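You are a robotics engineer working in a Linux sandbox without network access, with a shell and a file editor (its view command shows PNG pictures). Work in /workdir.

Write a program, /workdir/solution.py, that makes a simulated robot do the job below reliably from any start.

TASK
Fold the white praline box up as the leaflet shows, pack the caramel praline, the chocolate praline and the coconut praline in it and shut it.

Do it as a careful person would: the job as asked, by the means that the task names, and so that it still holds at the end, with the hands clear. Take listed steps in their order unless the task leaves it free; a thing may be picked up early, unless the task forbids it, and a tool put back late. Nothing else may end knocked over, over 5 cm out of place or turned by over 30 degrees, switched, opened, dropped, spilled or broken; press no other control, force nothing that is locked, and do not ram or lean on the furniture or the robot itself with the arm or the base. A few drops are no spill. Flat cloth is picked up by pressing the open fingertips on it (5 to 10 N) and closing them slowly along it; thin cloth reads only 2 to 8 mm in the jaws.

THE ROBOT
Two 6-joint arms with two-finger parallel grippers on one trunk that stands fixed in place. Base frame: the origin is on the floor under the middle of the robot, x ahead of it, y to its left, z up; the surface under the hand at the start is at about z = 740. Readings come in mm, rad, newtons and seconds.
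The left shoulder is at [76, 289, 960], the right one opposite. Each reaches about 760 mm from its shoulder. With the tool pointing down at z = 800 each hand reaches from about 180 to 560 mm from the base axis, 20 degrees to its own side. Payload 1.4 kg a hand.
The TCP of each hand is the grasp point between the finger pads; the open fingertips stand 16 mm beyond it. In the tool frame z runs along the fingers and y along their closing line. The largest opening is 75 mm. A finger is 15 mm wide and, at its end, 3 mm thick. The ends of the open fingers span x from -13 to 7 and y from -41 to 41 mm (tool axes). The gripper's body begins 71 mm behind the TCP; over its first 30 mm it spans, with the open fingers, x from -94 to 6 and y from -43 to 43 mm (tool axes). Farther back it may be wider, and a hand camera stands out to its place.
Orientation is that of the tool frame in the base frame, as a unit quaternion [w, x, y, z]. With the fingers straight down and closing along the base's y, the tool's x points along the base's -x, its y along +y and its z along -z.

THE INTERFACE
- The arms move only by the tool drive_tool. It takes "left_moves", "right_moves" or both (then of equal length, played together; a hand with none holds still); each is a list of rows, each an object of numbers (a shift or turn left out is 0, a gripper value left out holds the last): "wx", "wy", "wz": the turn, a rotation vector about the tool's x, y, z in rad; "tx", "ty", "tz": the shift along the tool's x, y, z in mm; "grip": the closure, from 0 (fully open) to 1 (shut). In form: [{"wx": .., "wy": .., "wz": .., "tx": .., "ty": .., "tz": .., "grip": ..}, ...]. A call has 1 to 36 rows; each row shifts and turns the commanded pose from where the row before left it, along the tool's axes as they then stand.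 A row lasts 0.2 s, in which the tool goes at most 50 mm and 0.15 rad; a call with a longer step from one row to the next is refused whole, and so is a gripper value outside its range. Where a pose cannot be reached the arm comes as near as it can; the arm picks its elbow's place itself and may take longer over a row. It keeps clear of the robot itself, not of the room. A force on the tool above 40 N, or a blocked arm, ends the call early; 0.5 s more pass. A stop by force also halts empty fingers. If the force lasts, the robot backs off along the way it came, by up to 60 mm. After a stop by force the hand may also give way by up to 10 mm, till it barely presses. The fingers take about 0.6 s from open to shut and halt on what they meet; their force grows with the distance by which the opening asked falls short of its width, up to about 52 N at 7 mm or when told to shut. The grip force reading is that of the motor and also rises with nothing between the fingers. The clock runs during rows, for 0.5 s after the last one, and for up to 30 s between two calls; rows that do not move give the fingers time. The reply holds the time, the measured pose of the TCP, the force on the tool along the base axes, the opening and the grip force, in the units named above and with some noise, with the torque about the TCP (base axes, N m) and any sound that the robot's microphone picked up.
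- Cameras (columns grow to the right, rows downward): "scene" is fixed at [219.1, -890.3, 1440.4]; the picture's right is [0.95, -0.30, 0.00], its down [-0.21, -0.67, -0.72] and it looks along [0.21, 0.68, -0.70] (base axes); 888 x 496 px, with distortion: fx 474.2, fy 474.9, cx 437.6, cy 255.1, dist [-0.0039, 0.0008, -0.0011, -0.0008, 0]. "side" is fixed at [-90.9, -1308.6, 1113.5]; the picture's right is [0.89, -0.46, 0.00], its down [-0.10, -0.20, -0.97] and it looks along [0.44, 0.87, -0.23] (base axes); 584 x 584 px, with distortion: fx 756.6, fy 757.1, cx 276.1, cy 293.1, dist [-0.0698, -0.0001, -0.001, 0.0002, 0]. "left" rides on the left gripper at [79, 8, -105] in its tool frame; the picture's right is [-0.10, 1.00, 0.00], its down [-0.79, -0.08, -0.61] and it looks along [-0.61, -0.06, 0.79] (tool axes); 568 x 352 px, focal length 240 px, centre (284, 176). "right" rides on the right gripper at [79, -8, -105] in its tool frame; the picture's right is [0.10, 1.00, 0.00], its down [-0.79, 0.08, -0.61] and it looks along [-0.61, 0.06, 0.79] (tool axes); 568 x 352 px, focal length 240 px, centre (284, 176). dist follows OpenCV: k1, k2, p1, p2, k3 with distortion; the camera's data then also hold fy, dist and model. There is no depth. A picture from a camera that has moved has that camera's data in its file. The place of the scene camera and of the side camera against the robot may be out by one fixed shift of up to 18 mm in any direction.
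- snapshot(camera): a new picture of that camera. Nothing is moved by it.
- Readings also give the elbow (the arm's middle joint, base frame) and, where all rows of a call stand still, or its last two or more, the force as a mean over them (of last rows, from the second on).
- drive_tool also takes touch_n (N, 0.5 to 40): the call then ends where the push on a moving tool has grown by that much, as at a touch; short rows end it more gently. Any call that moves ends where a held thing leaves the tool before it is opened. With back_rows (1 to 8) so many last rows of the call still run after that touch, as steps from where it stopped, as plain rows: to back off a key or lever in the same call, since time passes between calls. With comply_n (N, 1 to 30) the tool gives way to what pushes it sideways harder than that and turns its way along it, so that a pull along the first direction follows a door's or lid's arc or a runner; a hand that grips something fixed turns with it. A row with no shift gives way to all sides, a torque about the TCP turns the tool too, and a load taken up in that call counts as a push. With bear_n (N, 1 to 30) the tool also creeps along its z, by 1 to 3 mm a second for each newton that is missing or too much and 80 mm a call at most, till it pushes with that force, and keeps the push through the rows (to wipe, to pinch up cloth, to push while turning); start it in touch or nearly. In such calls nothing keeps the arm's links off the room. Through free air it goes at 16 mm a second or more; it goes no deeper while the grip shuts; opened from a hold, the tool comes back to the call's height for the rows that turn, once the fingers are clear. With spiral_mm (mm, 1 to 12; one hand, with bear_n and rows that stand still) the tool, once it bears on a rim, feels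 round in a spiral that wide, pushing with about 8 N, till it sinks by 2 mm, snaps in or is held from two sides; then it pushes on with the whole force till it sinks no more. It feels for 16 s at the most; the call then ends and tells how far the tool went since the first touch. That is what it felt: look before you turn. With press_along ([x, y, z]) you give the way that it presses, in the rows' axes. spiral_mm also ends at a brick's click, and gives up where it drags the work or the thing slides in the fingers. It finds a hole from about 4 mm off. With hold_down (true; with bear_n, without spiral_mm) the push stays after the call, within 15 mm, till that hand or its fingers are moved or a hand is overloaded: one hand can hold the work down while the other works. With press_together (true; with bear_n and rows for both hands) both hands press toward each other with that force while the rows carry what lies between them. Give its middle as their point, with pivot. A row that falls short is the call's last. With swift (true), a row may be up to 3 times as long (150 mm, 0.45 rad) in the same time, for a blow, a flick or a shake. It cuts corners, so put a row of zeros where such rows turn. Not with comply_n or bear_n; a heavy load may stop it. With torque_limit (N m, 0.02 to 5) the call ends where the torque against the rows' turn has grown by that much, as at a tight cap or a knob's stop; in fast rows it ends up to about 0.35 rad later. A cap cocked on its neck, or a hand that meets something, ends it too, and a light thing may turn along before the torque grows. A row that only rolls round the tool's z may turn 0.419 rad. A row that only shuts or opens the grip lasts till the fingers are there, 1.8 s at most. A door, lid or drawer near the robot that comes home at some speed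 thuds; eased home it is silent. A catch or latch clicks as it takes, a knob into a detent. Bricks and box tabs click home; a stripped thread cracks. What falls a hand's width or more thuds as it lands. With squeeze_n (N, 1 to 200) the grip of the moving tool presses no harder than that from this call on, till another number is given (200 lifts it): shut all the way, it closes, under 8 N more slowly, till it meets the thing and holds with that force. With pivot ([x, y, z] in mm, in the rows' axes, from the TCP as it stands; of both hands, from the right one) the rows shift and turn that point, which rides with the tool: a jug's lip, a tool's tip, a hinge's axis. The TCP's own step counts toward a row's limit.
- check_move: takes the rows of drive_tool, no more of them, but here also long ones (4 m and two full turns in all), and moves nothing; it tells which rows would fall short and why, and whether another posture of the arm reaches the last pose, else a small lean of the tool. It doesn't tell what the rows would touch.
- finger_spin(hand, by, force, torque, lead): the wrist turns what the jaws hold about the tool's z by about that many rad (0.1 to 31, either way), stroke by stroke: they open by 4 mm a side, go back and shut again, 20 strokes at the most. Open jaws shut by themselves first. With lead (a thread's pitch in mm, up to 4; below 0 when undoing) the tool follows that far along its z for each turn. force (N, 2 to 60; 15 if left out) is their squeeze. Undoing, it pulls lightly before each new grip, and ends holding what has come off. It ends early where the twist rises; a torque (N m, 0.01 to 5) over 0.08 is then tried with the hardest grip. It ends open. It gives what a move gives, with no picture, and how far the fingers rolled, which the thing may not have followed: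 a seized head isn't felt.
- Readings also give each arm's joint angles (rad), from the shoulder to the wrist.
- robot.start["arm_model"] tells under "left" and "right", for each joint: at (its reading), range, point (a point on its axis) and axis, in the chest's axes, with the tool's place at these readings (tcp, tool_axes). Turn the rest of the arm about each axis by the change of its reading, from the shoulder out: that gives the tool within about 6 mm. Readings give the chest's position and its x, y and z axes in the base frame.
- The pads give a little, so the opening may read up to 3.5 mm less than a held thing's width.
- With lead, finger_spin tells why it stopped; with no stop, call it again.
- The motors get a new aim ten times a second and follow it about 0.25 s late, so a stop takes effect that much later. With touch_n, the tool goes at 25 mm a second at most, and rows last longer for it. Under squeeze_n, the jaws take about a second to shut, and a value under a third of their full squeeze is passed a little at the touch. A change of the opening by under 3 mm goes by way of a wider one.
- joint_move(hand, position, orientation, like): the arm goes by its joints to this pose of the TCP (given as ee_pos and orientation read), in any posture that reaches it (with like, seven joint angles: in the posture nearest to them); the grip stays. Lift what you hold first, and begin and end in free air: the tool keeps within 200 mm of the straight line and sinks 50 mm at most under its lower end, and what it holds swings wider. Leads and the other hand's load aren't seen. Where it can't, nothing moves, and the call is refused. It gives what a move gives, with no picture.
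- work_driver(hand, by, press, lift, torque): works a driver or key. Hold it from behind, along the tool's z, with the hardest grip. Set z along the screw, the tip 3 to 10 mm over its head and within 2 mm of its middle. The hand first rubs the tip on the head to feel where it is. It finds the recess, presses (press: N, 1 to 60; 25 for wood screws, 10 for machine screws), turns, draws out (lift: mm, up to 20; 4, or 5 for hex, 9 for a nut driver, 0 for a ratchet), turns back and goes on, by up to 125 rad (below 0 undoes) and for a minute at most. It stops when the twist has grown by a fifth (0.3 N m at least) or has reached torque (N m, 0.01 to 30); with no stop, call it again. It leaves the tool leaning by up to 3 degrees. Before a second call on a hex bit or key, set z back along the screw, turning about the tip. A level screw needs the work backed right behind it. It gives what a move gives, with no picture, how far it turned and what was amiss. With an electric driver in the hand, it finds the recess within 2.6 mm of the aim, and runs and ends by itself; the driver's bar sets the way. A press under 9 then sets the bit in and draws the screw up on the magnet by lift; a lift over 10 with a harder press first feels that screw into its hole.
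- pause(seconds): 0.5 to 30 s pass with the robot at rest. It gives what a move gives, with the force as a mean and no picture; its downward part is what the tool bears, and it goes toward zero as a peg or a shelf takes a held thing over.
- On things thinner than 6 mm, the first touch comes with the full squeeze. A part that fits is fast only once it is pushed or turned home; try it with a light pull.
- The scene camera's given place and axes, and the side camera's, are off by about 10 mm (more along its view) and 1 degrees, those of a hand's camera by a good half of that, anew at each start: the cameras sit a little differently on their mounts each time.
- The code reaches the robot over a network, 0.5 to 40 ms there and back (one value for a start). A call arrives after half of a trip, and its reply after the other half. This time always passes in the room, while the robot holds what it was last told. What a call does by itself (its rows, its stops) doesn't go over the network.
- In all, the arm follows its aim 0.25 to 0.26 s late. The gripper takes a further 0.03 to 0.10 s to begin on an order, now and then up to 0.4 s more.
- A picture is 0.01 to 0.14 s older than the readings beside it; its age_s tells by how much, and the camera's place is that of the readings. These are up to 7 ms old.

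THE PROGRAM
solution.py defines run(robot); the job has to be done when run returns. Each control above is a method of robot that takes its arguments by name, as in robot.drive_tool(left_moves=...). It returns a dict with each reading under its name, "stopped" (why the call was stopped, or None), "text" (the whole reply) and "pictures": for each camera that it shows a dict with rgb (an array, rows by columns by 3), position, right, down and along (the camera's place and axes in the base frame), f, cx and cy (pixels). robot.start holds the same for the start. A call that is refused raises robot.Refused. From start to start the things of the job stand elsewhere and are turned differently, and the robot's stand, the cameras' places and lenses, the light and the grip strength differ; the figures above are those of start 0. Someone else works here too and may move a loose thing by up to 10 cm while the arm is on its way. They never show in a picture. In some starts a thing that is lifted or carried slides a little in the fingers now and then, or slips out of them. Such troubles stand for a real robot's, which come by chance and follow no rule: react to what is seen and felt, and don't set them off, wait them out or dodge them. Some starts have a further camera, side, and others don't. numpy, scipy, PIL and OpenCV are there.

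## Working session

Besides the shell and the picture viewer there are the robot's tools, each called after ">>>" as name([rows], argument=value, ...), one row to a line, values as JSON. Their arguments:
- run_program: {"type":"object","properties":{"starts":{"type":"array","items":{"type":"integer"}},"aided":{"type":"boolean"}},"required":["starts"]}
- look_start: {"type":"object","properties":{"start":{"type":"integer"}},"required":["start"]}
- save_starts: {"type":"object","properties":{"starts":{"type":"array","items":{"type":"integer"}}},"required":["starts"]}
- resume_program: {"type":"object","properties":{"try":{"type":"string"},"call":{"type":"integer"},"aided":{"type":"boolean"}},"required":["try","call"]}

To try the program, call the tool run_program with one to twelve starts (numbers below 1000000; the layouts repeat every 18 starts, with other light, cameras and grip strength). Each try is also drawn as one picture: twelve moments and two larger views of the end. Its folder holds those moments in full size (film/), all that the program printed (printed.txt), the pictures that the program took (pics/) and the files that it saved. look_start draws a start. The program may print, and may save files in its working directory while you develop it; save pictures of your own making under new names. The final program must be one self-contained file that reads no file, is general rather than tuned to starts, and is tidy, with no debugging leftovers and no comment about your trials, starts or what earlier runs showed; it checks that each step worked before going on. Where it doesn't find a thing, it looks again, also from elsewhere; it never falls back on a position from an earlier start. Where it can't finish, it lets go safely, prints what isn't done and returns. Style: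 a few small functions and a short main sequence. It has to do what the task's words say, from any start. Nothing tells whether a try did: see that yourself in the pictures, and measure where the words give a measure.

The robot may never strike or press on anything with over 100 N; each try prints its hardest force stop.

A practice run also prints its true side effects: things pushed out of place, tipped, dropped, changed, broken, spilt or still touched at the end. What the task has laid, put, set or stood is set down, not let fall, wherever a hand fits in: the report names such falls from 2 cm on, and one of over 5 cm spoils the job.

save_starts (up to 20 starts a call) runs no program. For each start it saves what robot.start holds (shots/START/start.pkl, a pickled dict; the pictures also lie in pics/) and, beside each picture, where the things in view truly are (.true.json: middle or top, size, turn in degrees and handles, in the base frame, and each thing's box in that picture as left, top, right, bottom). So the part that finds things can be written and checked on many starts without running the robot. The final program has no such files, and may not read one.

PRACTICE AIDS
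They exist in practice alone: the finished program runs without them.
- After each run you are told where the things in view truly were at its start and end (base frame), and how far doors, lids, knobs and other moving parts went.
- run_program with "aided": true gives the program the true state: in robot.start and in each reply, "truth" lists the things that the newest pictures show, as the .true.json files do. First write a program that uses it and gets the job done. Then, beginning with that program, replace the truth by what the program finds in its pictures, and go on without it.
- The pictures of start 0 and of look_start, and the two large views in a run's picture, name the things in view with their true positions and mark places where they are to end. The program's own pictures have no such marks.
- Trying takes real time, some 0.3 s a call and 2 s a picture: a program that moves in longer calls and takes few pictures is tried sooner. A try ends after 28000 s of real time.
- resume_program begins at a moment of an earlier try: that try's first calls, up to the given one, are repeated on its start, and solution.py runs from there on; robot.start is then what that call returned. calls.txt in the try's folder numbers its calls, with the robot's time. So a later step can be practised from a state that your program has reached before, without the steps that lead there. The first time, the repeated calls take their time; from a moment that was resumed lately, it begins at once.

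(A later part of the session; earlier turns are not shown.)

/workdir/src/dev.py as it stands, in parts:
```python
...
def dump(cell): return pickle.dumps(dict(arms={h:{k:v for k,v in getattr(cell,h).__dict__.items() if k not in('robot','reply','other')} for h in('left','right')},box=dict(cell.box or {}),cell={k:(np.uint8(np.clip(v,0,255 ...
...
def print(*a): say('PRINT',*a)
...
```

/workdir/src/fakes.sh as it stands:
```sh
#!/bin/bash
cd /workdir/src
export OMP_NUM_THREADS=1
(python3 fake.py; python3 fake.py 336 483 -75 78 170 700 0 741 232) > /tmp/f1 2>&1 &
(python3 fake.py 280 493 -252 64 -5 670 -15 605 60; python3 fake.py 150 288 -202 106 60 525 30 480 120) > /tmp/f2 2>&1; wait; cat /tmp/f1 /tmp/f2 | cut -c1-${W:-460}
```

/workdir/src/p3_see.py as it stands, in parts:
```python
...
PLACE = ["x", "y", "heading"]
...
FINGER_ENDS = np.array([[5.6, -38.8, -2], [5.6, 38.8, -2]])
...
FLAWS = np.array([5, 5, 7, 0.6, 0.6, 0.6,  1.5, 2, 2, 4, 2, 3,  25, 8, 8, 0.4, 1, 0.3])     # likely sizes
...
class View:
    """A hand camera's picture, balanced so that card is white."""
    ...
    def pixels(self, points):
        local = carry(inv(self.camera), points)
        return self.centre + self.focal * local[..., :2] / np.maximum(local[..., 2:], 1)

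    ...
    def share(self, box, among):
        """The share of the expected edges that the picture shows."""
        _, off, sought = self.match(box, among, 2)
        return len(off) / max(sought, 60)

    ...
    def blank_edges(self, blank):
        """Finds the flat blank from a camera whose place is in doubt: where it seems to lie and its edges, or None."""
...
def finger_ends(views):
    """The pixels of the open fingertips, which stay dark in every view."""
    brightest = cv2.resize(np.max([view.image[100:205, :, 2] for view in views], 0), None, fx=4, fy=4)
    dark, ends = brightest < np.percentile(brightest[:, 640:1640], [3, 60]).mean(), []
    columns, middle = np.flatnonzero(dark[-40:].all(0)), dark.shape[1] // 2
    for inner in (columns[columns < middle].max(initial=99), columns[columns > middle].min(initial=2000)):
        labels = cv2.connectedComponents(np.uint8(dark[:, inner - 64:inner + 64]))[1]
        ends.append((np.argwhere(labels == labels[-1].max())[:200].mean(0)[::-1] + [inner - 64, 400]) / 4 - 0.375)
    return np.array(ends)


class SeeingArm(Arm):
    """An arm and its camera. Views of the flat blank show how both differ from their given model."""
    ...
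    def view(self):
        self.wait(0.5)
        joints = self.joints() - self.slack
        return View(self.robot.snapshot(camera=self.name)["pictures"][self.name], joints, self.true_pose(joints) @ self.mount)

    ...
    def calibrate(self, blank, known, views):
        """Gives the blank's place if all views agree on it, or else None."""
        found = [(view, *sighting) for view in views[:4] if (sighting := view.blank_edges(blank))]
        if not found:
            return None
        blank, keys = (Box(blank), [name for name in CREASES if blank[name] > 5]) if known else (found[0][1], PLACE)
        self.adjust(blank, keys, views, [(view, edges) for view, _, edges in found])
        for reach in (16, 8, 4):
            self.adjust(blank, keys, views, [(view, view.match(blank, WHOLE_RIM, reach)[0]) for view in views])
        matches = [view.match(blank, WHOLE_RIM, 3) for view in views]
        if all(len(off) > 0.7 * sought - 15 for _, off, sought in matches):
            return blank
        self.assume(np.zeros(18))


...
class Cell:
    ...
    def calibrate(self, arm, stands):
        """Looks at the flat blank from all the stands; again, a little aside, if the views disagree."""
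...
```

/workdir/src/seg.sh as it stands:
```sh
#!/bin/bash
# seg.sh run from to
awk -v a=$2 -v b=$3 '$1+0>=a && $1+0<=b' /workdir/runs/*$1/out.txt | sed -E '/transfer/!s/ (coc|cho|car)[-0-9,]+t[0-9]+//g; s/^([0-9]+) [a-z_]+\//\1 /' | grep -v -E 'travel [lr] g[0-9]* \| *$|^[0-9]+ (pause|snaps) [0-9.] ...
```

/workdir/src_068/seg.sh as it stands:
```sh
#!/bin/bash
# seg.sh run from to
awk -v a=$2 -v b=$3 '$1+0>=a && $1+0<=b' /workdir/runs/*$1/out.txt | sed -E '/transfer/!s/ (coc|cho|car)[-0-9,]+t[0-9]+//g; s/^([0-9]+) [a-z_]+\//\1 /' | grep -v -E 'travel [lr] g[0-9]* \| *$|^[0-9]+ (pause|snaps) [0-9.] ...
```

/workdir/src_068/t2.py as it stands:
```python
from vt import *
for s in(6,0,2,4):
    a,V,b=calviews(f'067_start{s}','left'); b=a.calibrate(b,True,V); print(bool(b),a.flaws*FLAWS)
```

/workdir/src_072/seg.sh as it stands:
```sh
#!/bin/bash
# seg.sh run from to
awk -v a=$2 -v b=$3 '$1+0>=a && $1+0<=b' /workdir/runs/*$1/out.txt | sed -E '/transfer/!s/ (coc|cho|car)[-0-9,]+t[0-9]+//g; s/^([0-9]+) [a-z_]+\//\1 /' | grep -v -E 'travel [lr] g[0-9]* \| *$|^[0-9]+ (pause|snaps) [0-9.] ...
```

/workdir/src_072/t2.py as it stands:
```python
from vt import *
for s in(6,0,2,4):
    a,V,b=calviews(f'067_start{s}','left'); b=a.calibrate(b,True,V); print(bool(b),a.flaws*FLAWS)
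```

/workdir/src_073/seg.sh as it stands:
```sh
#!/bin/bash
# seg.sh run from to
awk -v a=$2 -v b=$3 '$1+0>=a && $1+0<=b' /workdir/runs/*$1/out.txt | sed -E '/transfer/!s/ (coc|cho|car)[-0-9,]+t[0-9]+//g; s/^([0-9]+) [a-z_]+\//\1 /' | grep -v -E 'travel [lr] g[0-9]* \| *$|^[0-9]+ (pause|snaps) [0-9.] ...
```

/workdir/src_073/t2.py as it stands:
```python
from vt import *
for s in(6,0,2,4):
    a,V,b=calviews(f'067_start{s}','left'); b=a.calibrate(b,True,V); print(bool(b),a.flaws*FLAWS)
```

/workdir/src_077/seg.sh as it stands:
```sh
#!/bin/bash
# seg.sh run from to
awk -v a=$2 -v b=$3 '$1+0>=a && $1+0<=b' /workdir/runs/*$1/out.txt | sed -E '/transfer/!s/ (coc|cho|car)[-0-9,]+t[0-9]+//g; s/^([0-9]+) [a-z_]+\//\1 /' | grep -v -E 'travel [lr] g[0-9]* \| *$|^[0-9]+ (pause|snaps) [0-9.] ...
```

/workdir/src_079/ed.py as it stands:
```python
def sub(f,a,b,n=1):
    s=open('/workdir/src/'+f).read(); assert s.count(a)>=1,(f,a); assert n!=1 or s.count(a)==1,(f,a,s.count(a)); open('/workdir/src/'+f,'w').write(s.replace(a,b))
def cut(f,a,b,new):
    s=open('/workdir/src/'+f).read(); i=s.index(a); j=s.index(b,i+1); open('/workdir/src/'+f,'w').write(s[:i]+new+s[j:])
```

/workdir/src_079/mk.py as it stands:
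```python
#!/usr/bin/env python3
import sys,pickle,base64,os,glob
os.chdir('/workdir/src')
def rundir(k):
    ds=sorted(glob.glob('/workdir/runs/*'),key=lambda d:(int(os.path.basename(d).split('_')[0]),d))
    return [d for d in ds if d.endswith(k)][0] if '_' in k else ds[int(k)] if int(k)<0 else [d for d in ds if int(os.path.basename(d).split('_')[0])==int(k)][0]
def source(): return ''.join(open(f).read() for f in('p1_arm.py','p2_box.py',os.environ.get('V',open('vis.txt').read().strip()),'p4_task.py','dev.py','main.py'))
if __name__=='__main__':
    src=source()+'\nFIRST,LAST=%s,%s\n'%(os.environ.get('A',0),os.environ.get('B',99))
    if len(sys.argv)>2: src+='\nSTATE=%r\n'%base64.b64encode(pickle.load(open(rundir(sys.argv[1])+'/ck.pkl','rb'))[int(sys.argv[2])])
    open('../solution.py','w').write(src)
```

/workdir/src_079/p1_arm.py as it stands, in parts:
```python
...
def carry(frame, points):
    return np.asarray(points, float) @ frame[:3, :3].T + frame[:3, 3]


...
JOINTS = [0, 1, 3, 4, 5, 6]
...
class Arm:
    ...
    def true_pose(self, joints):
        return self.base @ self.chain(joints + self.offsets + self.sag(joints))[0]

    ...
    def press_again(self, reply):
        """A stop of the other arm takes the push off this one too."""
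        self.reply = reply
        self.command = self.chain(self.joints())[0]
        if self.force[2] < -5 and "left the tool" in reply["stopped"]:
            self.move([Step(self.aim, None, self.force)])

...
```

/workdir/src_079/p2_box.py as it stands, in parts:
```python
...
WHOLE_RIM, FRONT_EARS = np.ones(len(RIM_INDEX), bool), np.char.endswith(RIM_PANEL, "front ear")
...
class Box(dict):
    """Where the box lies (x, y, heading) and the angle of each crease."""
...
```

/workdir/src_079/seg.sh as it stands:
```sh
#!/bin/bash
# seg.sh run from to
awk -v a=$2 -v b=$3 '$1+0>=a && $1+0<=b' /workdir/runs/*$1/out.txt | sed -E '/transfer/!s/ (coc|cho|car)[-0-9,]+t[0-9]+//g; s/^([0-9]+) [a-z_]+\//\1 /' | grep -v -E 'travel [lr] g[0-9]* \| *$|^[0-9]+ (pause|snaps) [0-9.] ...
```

```bash
cd /workdir/src && ./seg.sh 080_start12 345 412 | cut -c1-120 | grep -v "fold_fron/press_hom"; echo; ./seg.sh 080_start12 483 518 | cut -c1-120; echo; ./seg.sh 080_start12 604 630 | cut -c1-120;  grep CAL /workdir/runs/080_start12/out.txt
```

```text
345 LOOK at -16,4,0 sh0.90 0s
347 approach r e -1,2,-1 F 0,4,2 g30 | 
348 held_down r e 2,5,0 F -3,1,20 g30 | 
350 travel l e -2,9,-12 F 1,2,-2 g75 | 
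352 LOOK FW4(0) at -19,5,1 sh0.93 1s
354 approach l e 0,5,-2 F 0,0,2 g32 | 
355 take_flap l e 0,0,0 F 4,3,2 g32 | 
356 take_flap l e 1,-2,-2 F 0,0,6 g4 | WT0 IW74
357 shut l e 1,-2,-2 F 1,0,6 g4/43 | IW75
358 lift_fron l e 7,6,0 F 10,5,-3 g3/40 | 413,-168 h92 FW26 WT2 IW76
360 lift_fron l e 3,3,-3 F -2,-1,-4 g30 | FW11 WT1
362 travel l e 3,2,-6 F 2,3,-2 g75 | 
364 LOOK FW16(11) at -21,6,1 sh0.81 2s
365 travel l g75 | 413,-167
366 approach l e 2,3,-5 F 0,-1,3 g75 | 
367 raise_fro l e 0,-1,-2 F 2,2,4 g75 | 
368 raise_fro l e 5,-1,-4 F 8,3,3 g75 | FW77
369 raise_fro l e 2,-1,-3 F 5,0,3 g75 | NF88 FF88 FW81
370 raise_fro l e 1,-1,-2 F 8,2,-1 g75 | FW82
371 raise_fro l e -1,-1,-2 F 7,4,0 g75 | NF89 FF89 FW86
372 roll_down l e -4,3,3 F 8,4,3 g42 | NS79 FS79 NF95 FF95 FW91 WT2 IW83
373 roll_down l e -3,3,2 F 6,3,13 g39 | NS81 FS81 NF93 FF93 WT3 IW102
374 roll_down l e -2,1,-6 F 4,2,12 g38 | NS84 FS84 NF91 FF91 FW90 WT14 IW115
375 roll_down l e -6,0,-11 F -3,-1,0 g33 | 415,-166 h93 NS86 FS86 NF90 FF90 WT20 IW126 stopped in row 13 (left hand): th
376 press_aga r e 4,4,0 F -3,3,21 g30 | WT22
377 roll_down l e -6,0,-12 F 3,2,1 g33 | 416,-167 WT20 IW127 stopped in row 4 (left hand): the held thing left the tool;
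378 press_aga r e 6,2,5 F 0,0,1 g30 | 416,-165 stopped in row 2 (left hand): the held thing left the tool; the commanded
379 press_aga l e -1,4,-15 F 2,2,7 g31 | 415,-164 h94 WT23
380 press_aga r e 4,3,0 F -3,-2,20 g30 | NS87 FS87 WT24
381 roll_down l e -5,2,-12 F 1,1,0 g20 | 416,-164 WT45 IW122 stopped in row 16 (left hand): the held thing left the tool
382 press_aga r e 4,3,0 F -3,0,20 g30 | 415,-164
383 roll_down l e -3,2,-13 F 0,0,0 g17 | 417,-164 NS88 FS88 WT49 IW121 stopped in row 6 (left hand): the held thing left
384 press_aga r e 8,2,5 F -1,0,0 g30 | 418,-162 h95 WT47 IW120 stopped in row 2 (left hand): the held thing left the too
385 press_aga l e 6,7,-16 F -7,-2,2 g17 | 419,-151 h98 IW123
386 press_aga r e 7,4,0 F -2,2,18 g30 | 419,-150 WT48 IW122
387 shut l e 9,8,-16 F -4,-2,3 g12/29 | WT56
388 lift_off r e 8,0,3 F 0,1,5 g30 | 420,-148 h99 WT57 IW121
389 withdraw r e 1,1,-1 F 2,0,-5 g30 | 421,-147 h100 t1 WT58 IW120 BW-2 LID-1
390 travel r g30 | 422,-146 WT59
391 travel r g30 | t2
392 approach r e -3,0,-1 F 0,-1,2 g0 | 
393 held_down r e -11,8,-35 F -1,4,24 g0 | 422,-145 t0 WT58 IW121 BW0
394 press_hom l e 10,6,-11 F -3,-1,-2 g15 | h101 t1 WT52
395 shut l e 9,7,-11 F 1,0,-1 g15/3 | WT50
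396 press_hom l e 8,6,-11 F -1,0,-2 g19 | h100 FS87 WT49 IW119
397 shut l e 10,6,-11 F 0,0,0 g12/8 | h101 FS88 WT54 IW121
398 press_hom l e 7,5,-8 F 1,2,0 g16 | 423,-145 NS87 FS87 WT48
399 shut l e 7,5,-8 F 0,2,0 g16/4 | NS88
400 press_hom l e 6,3,-7 F -5,-3,0 g21 | NS87 WT46 IW118
401 shut l e 9,4,-7 F 0,0,0 g13/6 | 423,-146 NS88 FS88 WT52 IW121
402 press_hom l e 8,4,-7 F -2,0,-2 g16 | WT51 IW119
403 shut l e 10,4,-7 F 1,1,0 g13/7 | WT53 IW122
404 press_hom l e 7,4,-6 F 2,1,0 g19 | NS87 FS87 WT48 IW118
405 shut l e 9,4,-5 F -4,-4,0 g11/11 | NS88 FS88 WT54 IW121
406 lift_off r e 4,6,-11 F 1,-1,-2 g0 | 424,-146 WT56 BW-1
407 withdraw r e 4,2,0 F 0,2,-3 g0 | WT57 IW120 BW-2
409 approach r e 1,2,1 F -4,12,2 g0 | 
410 held_down r e -17,7,-36 F 0,6,22 g0 | 424,-145 BW0
411 press_hom l e 6,2,-4 F -6,-5,-3 g15 | 424,-146 h102 t0 NS87 FS87 WT48 IW122
412 shut l e 6,3,-5 F -5,-4,-1 g14/4 | NS88 WT50 IW121

484 approach l e 1,3,-3 F 0,1,1 g75 | 
485 raise_fro l e 0,-1,0 F 4,2,1 g75 | 
486 raise_fro l e -4,-2,8 F 9,4,4 g75 | NF95 FF95 FW91 WT27 IW67
487 roll_down l e -4,0,11 F 11,6,8 g41 | 
488 roll_down l e -2,1,13 F 5,5,17 g38 | 
494 pause 5 | 429,-152
495 roll_down l e -3,1,19 F 3,6,23 g38 | NF94 FF94
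498 pause 5 | 429,-151
502 roll_down l e -2,0,23 F 6,7,23 g27 | NS81 FS81 NF93 FF93 WT23 IW80
503 pause 5 | WT25 IW79
505 pause 5 | 430,-151 WT26
506 pause 5 | h102
509 roll_down l e -3,-1,30 F 1,6,22 g15 | NS82 FS82 NF92 FF92 WT23 IW92
510 pause 5 | NS83 FS83 WT25 IW94
511 pause 5 | WT26 IW95
512 pause 5 | WT27
513 pause 5 | WT28
514 pause 5 | 431,-151
516 shut l e -2,-1,30 F 2,6,22 g11/26 | NS84 FS84 WT27 IW101
517 let_go l e 3,-3,18 F 2,1,4 g62 | NS80 FS80 NF86 FF86 FW57 WT30 IW75
518 withdraw l e 0,-1,-1 F 2,1,-3 g62 | FW52

605 approach l e 2,2,-2 F 2,-1,5 g75 | 
606 raise_fro l e 1,0,-1 F 2,2,3 g75 | 
607 raise_fro l e -3,-1,5 F 6,1,1 g75 | FS81 NF94 FF106 FW91 WT27 IW67
608 roll_down l e 1,1,-1 F 5,1,2 g41 | FS80 NF89 FF89 FW87
609 roll_down l e 0,0,-2 F 0,-1,0 g38 | 421,-166 NS82 FS82 FW88 WT26 IW94 stopped in row 21 (left hand): the held thing 
610 press_aga r e 3,5,0 F -4,4,21 g30 | WT27 IW92
611 roll_down l e 0,2,-8 F 2,1,9 g38 | NS83 FS83 WT28 IW95
612 roll_down l e 3,1,-19 F 4,2,9 g38 | NS85 FS85 FW89 WT40 IW105
613 roll_down l e 2,4,-25 F 3,2,5 g27 | 421,-164 NS87 FS87 NF90 FF90 FW90 WT46 IW114
614 roll_down l e -7,1,-16 F 1,1,0 g26 | 422,-165 IW116 stopped in row 5 (left hand): the held thing left the tool; the 
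615 press_aga r e 4,4,0 F -3,6,22 g30 | 
616 roll_down l e -3,3,-16 F 0,0,-1 g18 | 423,-164 h90 NS88 FS88 WT50 IW121 stopped in row 20 (left hand): the held thin
617 press_aga r e 10,-1,5 F 0,0,0 g30 | 427,-161 h92 NS87 FS87 stopped in row 2 (left hand): the held thing left the too
618 press_aga l e 0,5,-17 F -8,-6,1 g16 | 427,-159 h93 NS88 FS88 WT51
619 press_aga r e 8,1,0 F -3,-2,18 g30 | 
620 shut l e 1,5,-17 F -6,-2,1 g14/26 | 427,-158 WT54
621 lift_off r e 8,-1,3 F 0,0,4 g30 | 428,-158 h94
622 withdraw r e 2,3,0 F -1,0,-3 g30 | 429,-157 WT55 IW120 BW-1
623 travel r g30 | 433,-151 h97 t1 WT56 IW121
624 travel r g30 | h98 IW120
625 approach r e -3,0,-2 F 0,2,2 g0 | 433,-150
626 held_down r e -11,10,-36 F -1,6,25 g0 | t0 IW121 BW0
627 press_hom l e 4,4,-8 F 0,0,-1 g16 | 434,-150 t3 FS87 WT50 BW1
628 shut l e 4,4,-6 F -2,-1,1 g13/7 | FS88 WT54
629 press_hom l e 2,4,-5 F -2,0,-1 g20 | NS87 FS87 WT47 IW120
630 shut l e 4,4,-5 F -2,-2,-1 g13/8 | NS88 FS88 WT52 IW122
CAL right True [-3.3, -6.0, 12.7, 0.2, 0.1, 0.4, 0.0, -1.3, 0.3, 2.5, -1.8, 1.2, -0.0, -0.0, -5.3, -0.1, -0.4, 0.0] [0.96, 0.94, 0.98, 1.0, 0.98, 1.0, 0.96, 0.95, 0.98, 0.94]
CAL left True [-16.8, -6.6, 1.5, -1.5, 5.7, -9.4, 0.6, 0.9, -2.9, 4.3, 2.5, -11.6, -8.9, -4.2, 11.4, 1.2, 0.6, -0.0] [0.87, 0.92, 0.76, 0.62, 0.76, 0.8, 0.93]
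```

```bash
cd /workdir/src && ./seg.sh 080_start8 334 362 | cut -c1-120; grep CAL /workdir/runs/080_start8/out.txt
```

```text
334 LOOK FW16(13) at -8,4,0 sh0.96 1s
336 approach l e 2,2,-3 F 1,-1,5 g75 | 
337 raise_fro l e 2,-1,1 F 6,8,8 g75 | 
338 raise_fro l e 4,-1,-3 F 9,3,3 g75 | FS78 NF88 FF88 FW82
339 raise_fro l e 3,-2,-3 F 8,3,1 g75 | FW83
340 raise_fro l e 1,-2,-2 F 6,3,1 g75 | NF89 FF89 FW87
341 roll_down l e -2,0,0 F 12,5,2 g42 | NF92 FF91 FW91 WT3 IW89
342 roll_down l e -2,-1,-1 F 6,4,10 g39 | NS80 FS80 NF90 FF90 FW90 WT6 IW102
343 roll_down l e -1,-3,-3 F 0,2,12 g39 | 408,-166 NS83 FS83 NF91 FF91 FW91 WT13 IW111
344 roll_down l e -6,-3,-6 F -5,-3,0 g41 | 408,-164 NS84 FS84 NF90 FF90 FW90 WT10 IW121 stopped in row 8 (left hand): th
345 press_aga r e 6,5,2 F -4,-1,23 g30 | 407,-164 WT8 IW123
346 roll_down l e 3,-1,-20 F 4,3,2 g29 | 407,-162 NS86 FS86 WT25 IW127
347 roll_down l e 0,0,-18 F 1,2,0 g20 | 408,-162 NS87 FS87 WT44 IW122 stopped in row 16 (left hand): the held thing left
348 press_aga r e 8,5,2 F -4,1,21 g30 | 
349 roll_down l e 1,-2,-18 F 0,1,0 g20 | 409,-161 h89 WT45 stopped in row 5 (left hand): the held thing left the tool; t
350 press_aga r e 8,5,2 F -4,-1,23 g30 | 409,-162 h90 NS88 FS88 WT46 IW123
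351 roll_down l e 4,-1,-19 F -11,-7,-2 g12 | WT53 IW122
352 shut l e 5,1,-20 F -4,-3,0 g9/30 | FW91 WT58
353 lift_off r e 8,4,4 F -1,4,7 g30 | FW90 IW121
354 withdraw r e 1,0,-2 F 0,0,-3 g30 | 
355 travel r g30 | 408,-162 WT59
356 travel r g30 | IW120
357 approach r e -2,0,-3 F 1,-8,0 g0 | 408,-160
358 held_down r e -1,8,-3 F -7,-2,30 g0 | WT60 BW-1
359 press_hom l e 7,3,-14 F -1,0,-4 g13 | 407,-159 h89 t3 NS89 FS89 WT82 IW98 BW-3 heard: click, click
360 shut l e 8,3,-15 F -1,-2,0 g10/5 | 407,-158 t2 WT83 BW-2
361 lift_off r e 1,2,7 F -3,-1,3 g0 | h90 t0 WT82 BW0
362 withdraw r e 1,1,2 F -1,1,-2 g0 | IW99
CAL right True [-0.2, -2.5, 2.5, -0.2, -0.5, -0.1, 0.1, -0.8, 0.0, 0.2, -1.2, 3.6, -0.0, -0.0, -3.1, -0.4, -0.7, 0.0] [0.95, 1.0, 0.97, 1.0, 0.98, 0.99, 0.96, 0.93, 0.99, 0.99]
CAL left True [0.4, 0.2, 13.0, -0.4, -0.2, 0.0, 0.2, -0.9, -0.1, 0.7, 0.5, -2.0, -1.2, 0.0, -4.6, 0.6, -0.7, -0.0] [0.96, 0.95, 0.97, 0.95, 0.94, 0.93, 0.95]
```

```bash
cd /workdir/src && export OMP_NUM_THREADS=1; python3 - <<'E'
import glob,re,numpy as np
F=np.array([5, 5, 7, 0.6, 0.6, 0.6,  1.5, 2, 2, 4, 2, 3,  25, 8, 8, 0.4, 1, 0.3])
for d in sorted(glob.glob('/workdir/runs/0[78]*')):
    o=[]
    for l in open(d+'/out.txt'):
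        if l.startswith('CAL'):
            a=re.findall(r'\[.*?\]',l); f=np.array(eval(a[0]))/F; o.append('%s |%.1f| max %.1f sh %.2f'%(l[4],np.linalg.norm(f),abs(f).max(),min(eval(a[1])) if len(a)>1 else 0))
    if o: print(d[-11:],*o)
E
cat t2.py | head -40
```

```text
/070_start0 r |2.1| max 1.0 sh 0.15
/070_start3 r |2.4| max 1.4 sh 0.91 l |2.4| max 1.5 sh 0.92
/070_start4 r |2.3| max 1.5 sh 0.89 l |3.2| max 1.4 sh 0.88
/070_start6 r |2.2| max 1.2 sh 0.86
/072_start0 r |2.1| max 1.0 sh 0.13 l |4.2| max 2.2 sh 0.90
/072_start3 r |2.4| max 1.4 sh 0.93 l |27.0| max 22.2 sh 0.62
/072_start4 r |2.3| max 1.5 sh 0.88 l |3.2| max 1.5 sh 0.88
/072_start6 r |2.3| max 1.3 sh 0.85 l |4.0| max 2.3 sh 0.72
/073_start0 r |2.2| max 1.0 sh 0.17 l |4.4| max 2.8 sh 0.89
/073_start3 r |2.3| max 1.4 sh 0.90 l |2.4| max 1.5 sh 0.87
/073_start4 r |2.3| max 1.5 sh 0.93 l |3.5| max 2.0 sh 0.88
/073_start6 r |2.2| max 1.2 sh 0.87 l |3.9| max 2.3 sh 0.70
/077_start0 r |2.2| max 1.1 sh 0.07 l |3.8| max 1.8 sh 0.88
/077_start3 r |2.2| max 1.4 sh 0.91 l |2.8| max 2.2 sh 0.92
/077_start4 r |2.3| max 1.5 sh 0.90 l |3.5| max 2.0 sh 0.92
/077_start6 r |2.3| max 1.3 sh 0.87 l |3.8| max 2.4 sh 0.72
/078_start1 r |2.4| max 1.5 sh 0.92 l |2.7| max 1.7 sh 0.90
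/078_start2 r |2.2| max 1.5 sh 0.88 l |3.0| max 1.7 sh 0.87
/078_start5 r |2.0| max 1.1 sh 0.85 l |2.9| max 2.0 sh 0.88
/078_start7 r |2.0| max 0.9 sh 0.93 l |2.4| max 1.5 sh 0.92
079_start10 r |2.4| max 1.2 sh 0.00 l |2.6| max 1.5 sh 0.90
079_start11 r |1.7| max 0.9 sh 0.95 l |3.3| max 1.9 sh 0.90
/079_start4 r |2.3| max 1.5 sh 0.93 l |3.8| max 2.8 sh 0.90
/079_start9 r |2.4| max 1.5 sh 0.96 l |3.9| max 2.2 sh 0.88
080_start12 r |2.9| max 1.8 sh 0.94 l |19.7| max 15.7 sh 0.62
/080_start3 r |2.4| max 1.4 sh 0.90 l |2.7| max 2.0 sh 0.91
/080_start4 r |2.3| max 1.5 sh 0.93 l |3.6| max 2.2 sh 0.92
/080_start8 r |2.2| max 1.2 sh 0.93 l |2.8| max 1.9 sh 0.93
import pickle,sys,numpy as np
G={}; exec(compile(open('/workdir/solution.py').read(),'solution.py','exec'),G); globals().update(G); del print
from scipy.spatial.distance import cdist
def grid(x,y,z): return [[a,b,c] for a in np.linspace(*x) for b in np.linspace(*y) for c in np.linspace(*z)]
HAND=np.array(grid((-94,6,11),(-45,45,10),(-87,-120,4))+[[-44+36*np.cos(t),36*np.sin(t),z] for t in np.arange(0,6.28,.3) for z in range(-130,-281,-14)]+grid((60,100,5),(-22,22,5),(-105,-150,5))+grid((-45,6,6),(-40,40,9),(-45,-45,1))+grid((-68,6,6),(-42,42,9),(-66,-66,1))+grid((0,0,1),(-25,25,3),(0,0,1)))
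for run in('073_start0',):
  C=pickle.load(open(f'/workdir/runs/{run}/ck.pkl','rb')); S=pickle.loads(C[max(C)])
  L=SeeingArm.__new__(SeeingArm); L.__dict__.update(S['arms']['left']); R=SeeingArm.__new__(SeeingArm); R.__dict__.update(S['arms']['right'])
  for x,y in((370,-130),(400,-130),(420,-130),(400,-190)):
    box=Box(S['box'],x=x,y=y,heading=90); sec=Section(box.hinge('front wall') @ pose([0, 48, 0]), 1, -28)
    for heading,lean in((180,24),(195,24),(210,24),(195,30)):
      out=[]
      for flip in(180,):
        spot=box.frame() @ pose([106,-42,50], turn(z=heading) @ turn(y=lean) @ turn(z=flip) @ DOWN); q,m=R.solve(spot); R.lead=np.zeros(6)
        cmd=R.order(q,29*(spot[:3,2]-2*UP)/3); qc,mc=R.solve(R.base@cmd,q)
        out+=[spot[:3,0].round(1).tolist(),np.degrees(q).round().astype(int).tolist(),round(m,2),round(mc,2),round(norm(cmd[:3,3]-spot[:3,3])),[round(cdist(carry(spot,HAND),carry(sec.at(-5,z,0).pose,HAND)).min()) for z in(2,20,40)]]
      print(x,y,[L.reaches(sec.at(*p).pose) for p in((-5,20,2),(30,30,-45),(57,12,-12),(38,50,19))],heading,lean,*out)
print(spot[:3,2])
```

```bash
cd /workdir/src && export OMP_NUM_THREADS=1; cat > t8.py <<'E'
import pickle,glob,numpy as np,sys,time
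for f in('p1_arm.py','p2_box.py','p3_see.py','p4_task.py'): exec(open(f).read())
class R: pass
def load(d,h):
  L=pickle.load(open(d+'/log.pkl','rb')); r=R(); r.start=L[0]['r']; a=SeeingArm(r,h); views=[]; box=None
  for p,e in zip(L,L[1:]):
    if e['name']=='snapshot' and h in e['r']['pictures'] and 'camera' not in e and len(views)<(7 if h=='left' else 10):
        j=np.array(p['r'][h+'_joint angles'])[JOINTS]; views.append(View(e['r']['pictures'][h],j,a.true_pose(j)@a.mount))
    if e.get('fit') and not views: box=Box(e['fit'])
  return a,views,box
if __name__=='__main__':
  a,views,box=load('/workdir/runs/'+sys.argv[1],'left'); ends=finger_ends(views); print(ends,views[0].pixels(carry(views[0].camera @ inv(a.mount), FINGER_ENDS)),[round(box[k]) for k in PLACE]); ims=[]
  for v in views[:4]:
    s=v.blank_edges(box); im=np.uint8(np.clip(v.image*220,0,255))[...,::-1].copy()
    if s:
        print([round(s[0][k]) for k in PLACE],len(s[1].index))
        for p in s[1].pixels: cv2.circle(im,tuple(int(x) for x in p),1,(0,0,255),-1)
    for p in ends: cv2.circle(im,tuple(int(x) for x in p),3,(0,255,0),-1)
    ims.append(im)
  cv2.imwrite('/workdir/view/a.png',np.vstack([np.hstack(ims[:2]),np.hstack(ims[2:])]))
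E
python3 t8.py 080_start12
```

```text
[[221.65625    150.0825    ]
 [354.55510753 203.07392473]] [[216.07406008 155.26855923]
 [348.76766733 144.09487617]] [399, -203, 88]
[420, -224, 91] 380
[416, -224, 91] 331
[428, -216, 91] 339
[420, -220, 91] 353
```

View /workdir/view/a.png

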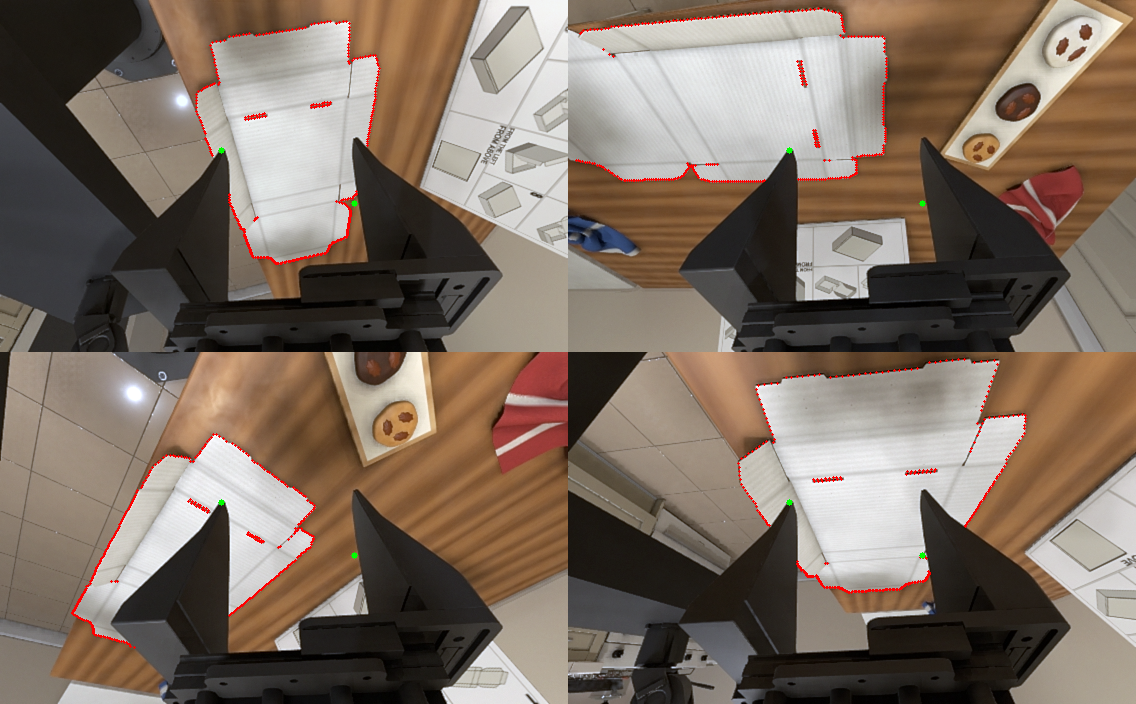

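```bash
cd /workdir/src && export OMP_NUM_THREADS=1; cat > t9.py <<'E'
from t8 import *
def ends2(views):
    brightest = cv2.resize(np.max([view.image[100:205, :, 0] for view in views], 0), None, fx=4, fy=4)
    dark, ends = brightest < np.percentile(brightest[:, 640:1640], [3, 60]).mean(), []
    columns, middle = np.flatnonzero(dark[-40:].all(0)), dark.shape[1] // 2
    for inner in (columns[columns < middle].max(initial=99), columns[columns > middle].min(initial=2000)):
        labels = cv2.connectedComponents(np.uint8(dark[:, inner - 64:inner + 64]))[1]
        ends.append((np.argwhere(labels == labels[-1, 64])[:200].mean(0)[::-1] + [inner - 64, 400]) / 4 - 0.375)
    return np.array(ends)
ims=[]; V={}
for d in sorted(glob.glob('/workdir/runs/07[789]*')+glob.glob('/workdir/runs/08*')):
  for h in('left','right'):
    a,views,box=load(d,h); e=finger_ends(views); x=views[0].pixels(carry(views[0].camera @ inv(a.mount), FINGER_ENDS)); V[d[-11:]+h[0]]=([v.image[100:205] for v in views],x)
    b=np.max([v.image[100:205,170:400] for v in views],0)
    if d[-11:] in('080_start12','/080_start3','079_start10','/078_start2','/077_start6'): ims.append(np.hstack([b[...,2],b[...,0]]))
    print(d[-11:],h[0],(e-x).round().astype(int).ravel(),(ends2(views)-e).round(1).ravel(),end='\n' if h=='right' else '  ')
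pickle.dump(V,open('/tmp/V.pkl','wb'))
cv2.imwrite('/workdir/view/a.png',np.uint8(np.clip(np.hstack([np.vstack(ims[::2]),np.vstack(ims[1::2])])*230,0,255)))
E
python3 t9.py
```

```text
/077_start0 l [ 8 -8 18 -9] [ 0.   0.  -0.1  0.1]  /077_start0 r [-2 -4 -8 -4] [0.1 0.2 0.1 0.1]
/077_start3 l [ 3  4 -1  4] [-0.1  0.   0.   0. ]  /077_start3 r [ -1 -13   0 -12] [-0.  0. -0.  0.]
/077_start4 l [ 6  1  3 -1] [-0.   0.   0.   0.1]  /077_start4 r [-8  7 -6  7] [-0.   0.  -0.1  0. ]
/077_start6 l [-20  11 -20  12] [0. 0. 0. 0.]  /077_start6 r [ 7 -7  2 -6] [ 0.1  0.  -0.  -0. ]
/078_start1 l [ 0 -4 -6 -3] [0.1 0.1 0.1 0. ]  /078_start1 r [-14   0 -16   2] [-0.   0.  -0.1  0. ]
/078_start2 l [-2 -3  2 -5] [0.  0.  0.1 0. ]  /078_start2 r [-1  0  1  1] [-0.1  0.   0.  -0. ]
/078_start5 l [11  0  8  1] [-0.1  0.1  0.1  0. ]  /078_start5 r [-5 -1 -2  0] [-0.1  0.   0.   0.1]
/078_start7 l [-7  7 -7  7] [-0.   0.   0.   0.1]  /078_start7 r [-6 -6 -1 -5] [-0.  0.  0.  0.]
079_start10 l [-10   2   0   1] [-0.   0.  -0.   0.1]  079_start10 r [6 9 4 8] [ 0.1  0.1 -0.  -0. ]
079_start11 l [-5 -2 -8 -1] [0.  0.1 0.1 0.1]  079_start11 r [-2  4 -6  4] [ 0.   0.1 -0.   0. ]
/079_start4 l [ 6  1  3 -1] [-0.   0.   0.   0.1]  /079_start4 r [-8  7 -6  7] [-0.1  0.  -0.1  0. ]
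/079_start9 l [ 1 19 10 18] [0.  0.  0.2 0.1]  /079_start9 r [  1 -12  -5 -14] [-0. -0.  0.  0.]
080_start12 l [ 6 -5  6 59] [  0.    0.1   1.3 -64.7]  080_start12 r [-1 10 12 10] [0.1 0.  0.2 0.1]
/080_start3 l [ 3  4 -1  4] [-0.   0.1  0.   0. ]  /080_start3 r [ -1 -13   0 -12] [ 0.  0. -0.  0.]
/080_start4 l [ 6  1  3 -1] [-0.   0.   0.1  0.1]  /080_start4 r [-8  7 -6  7] [-0.1  0.  -0.1  0. ]
/080_start8 l [-7 -4  7 -6] [-0.   0.  -0.1  0.1]  /080_start8 r [1 3 4 3] [-0.  0.  0.  0.]
```

View /workdir/view/a.png

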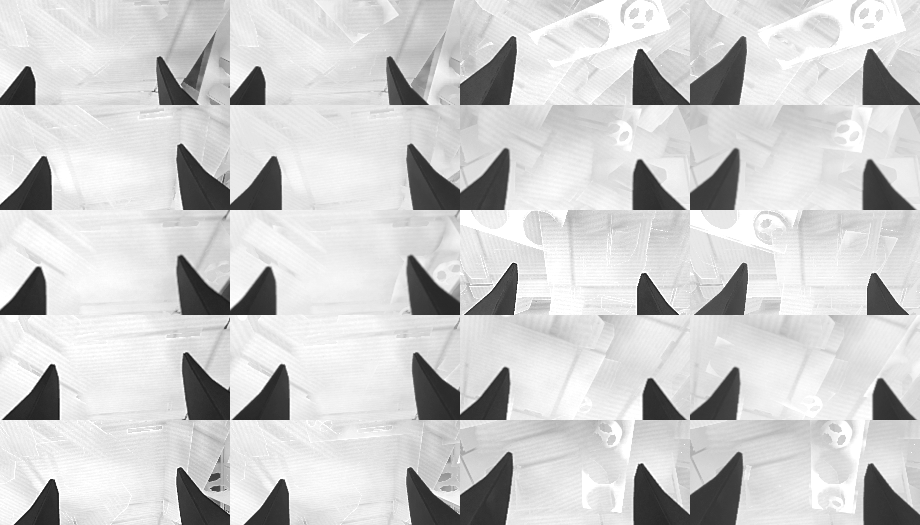

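```bash
cd /workdir/src && export OMP_NUM_THREADS=1; python3 - <<'E'
from ed import *
sub('p3_see.py','view.image[100:205, :, 2]','view.image[100:205, :, 0]')
sub('p3_see.py','labels == labels[-1].max()','labels == labels[-1, 64]')
sub('p3_see.py','if all(len(off) > 0.7 * sought - 15','if norm(self.flaws) < 8 and all(len(off) > 0.7 * sought - 15')
sub('p3_see.py',"if all views agree on it, or else None","if all views agree on it and the flaws are likely ones, or else None")
sub('p1_arm.py','''"left the tool" in reply["stopped"]:''','''f"({self.other.name} hand): the held thing left" in reply["stopped"]:''')
E
grep -h -o "(.* hand): the held thing left[^;]*" /workdir/runs/080*/out.txt | sort | uniq -c
cat > t10.py <<'E'
from t8 import *
a,views,box=load('/workdir/runs/'+sys.argv[1],'left'); b=a.calibrate(box,True,views); print((a.flaws*FLAWS).round(1),norm(a.flaws),[round(v.share(b,WHOLE_RIM),2) for v in views])
E
python3 t10.py 080_start12; ./mk.py; W=100 ./fakes.sh
```

```text
     26 (left hand): the held thing left the tool
      2 (right hand): the held thing left the tool
[-3.3  2.9  0.9 -0.  -0.2  0.1  0.4 -0.2 -1.1  3.1  1.5 -0.9 -6.1  2.2
 -4.5  0.6 -0.6 -0. ] 2.3500333666450044 [np.float64(0.95), np.float64(0.95), np.float64(0.9), np.float64(0.92), np.float64(0.92), np.float64(0.94), np.float64(0.96)]
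BEND 11 48;BEND 12 48;BEND 10 48;BEND 18 45;BEND 11 7;== ck 632 end t=1034 cpu 13;clearance [(8, 'tw
BEND 11 48;BEND 10 39;BEND 10 48;BEND 15 39;BEND 11 7;== ck 701 end t=1130 cpu 21;clearance [(9, 'tw
BEND 11 48;BEND 12 48;BEND 10 48;BEND 17 45;BEND 10 7;== ck 632 end t=1030 cpu 15;clearance [(9, 'tw
BEND 10 48;BEND 19 48;BEND 10 48;BEND 17 48;BEND 12 7;== ck 662 end t=1067 cpu 11;clearance [(8, 'tw
```

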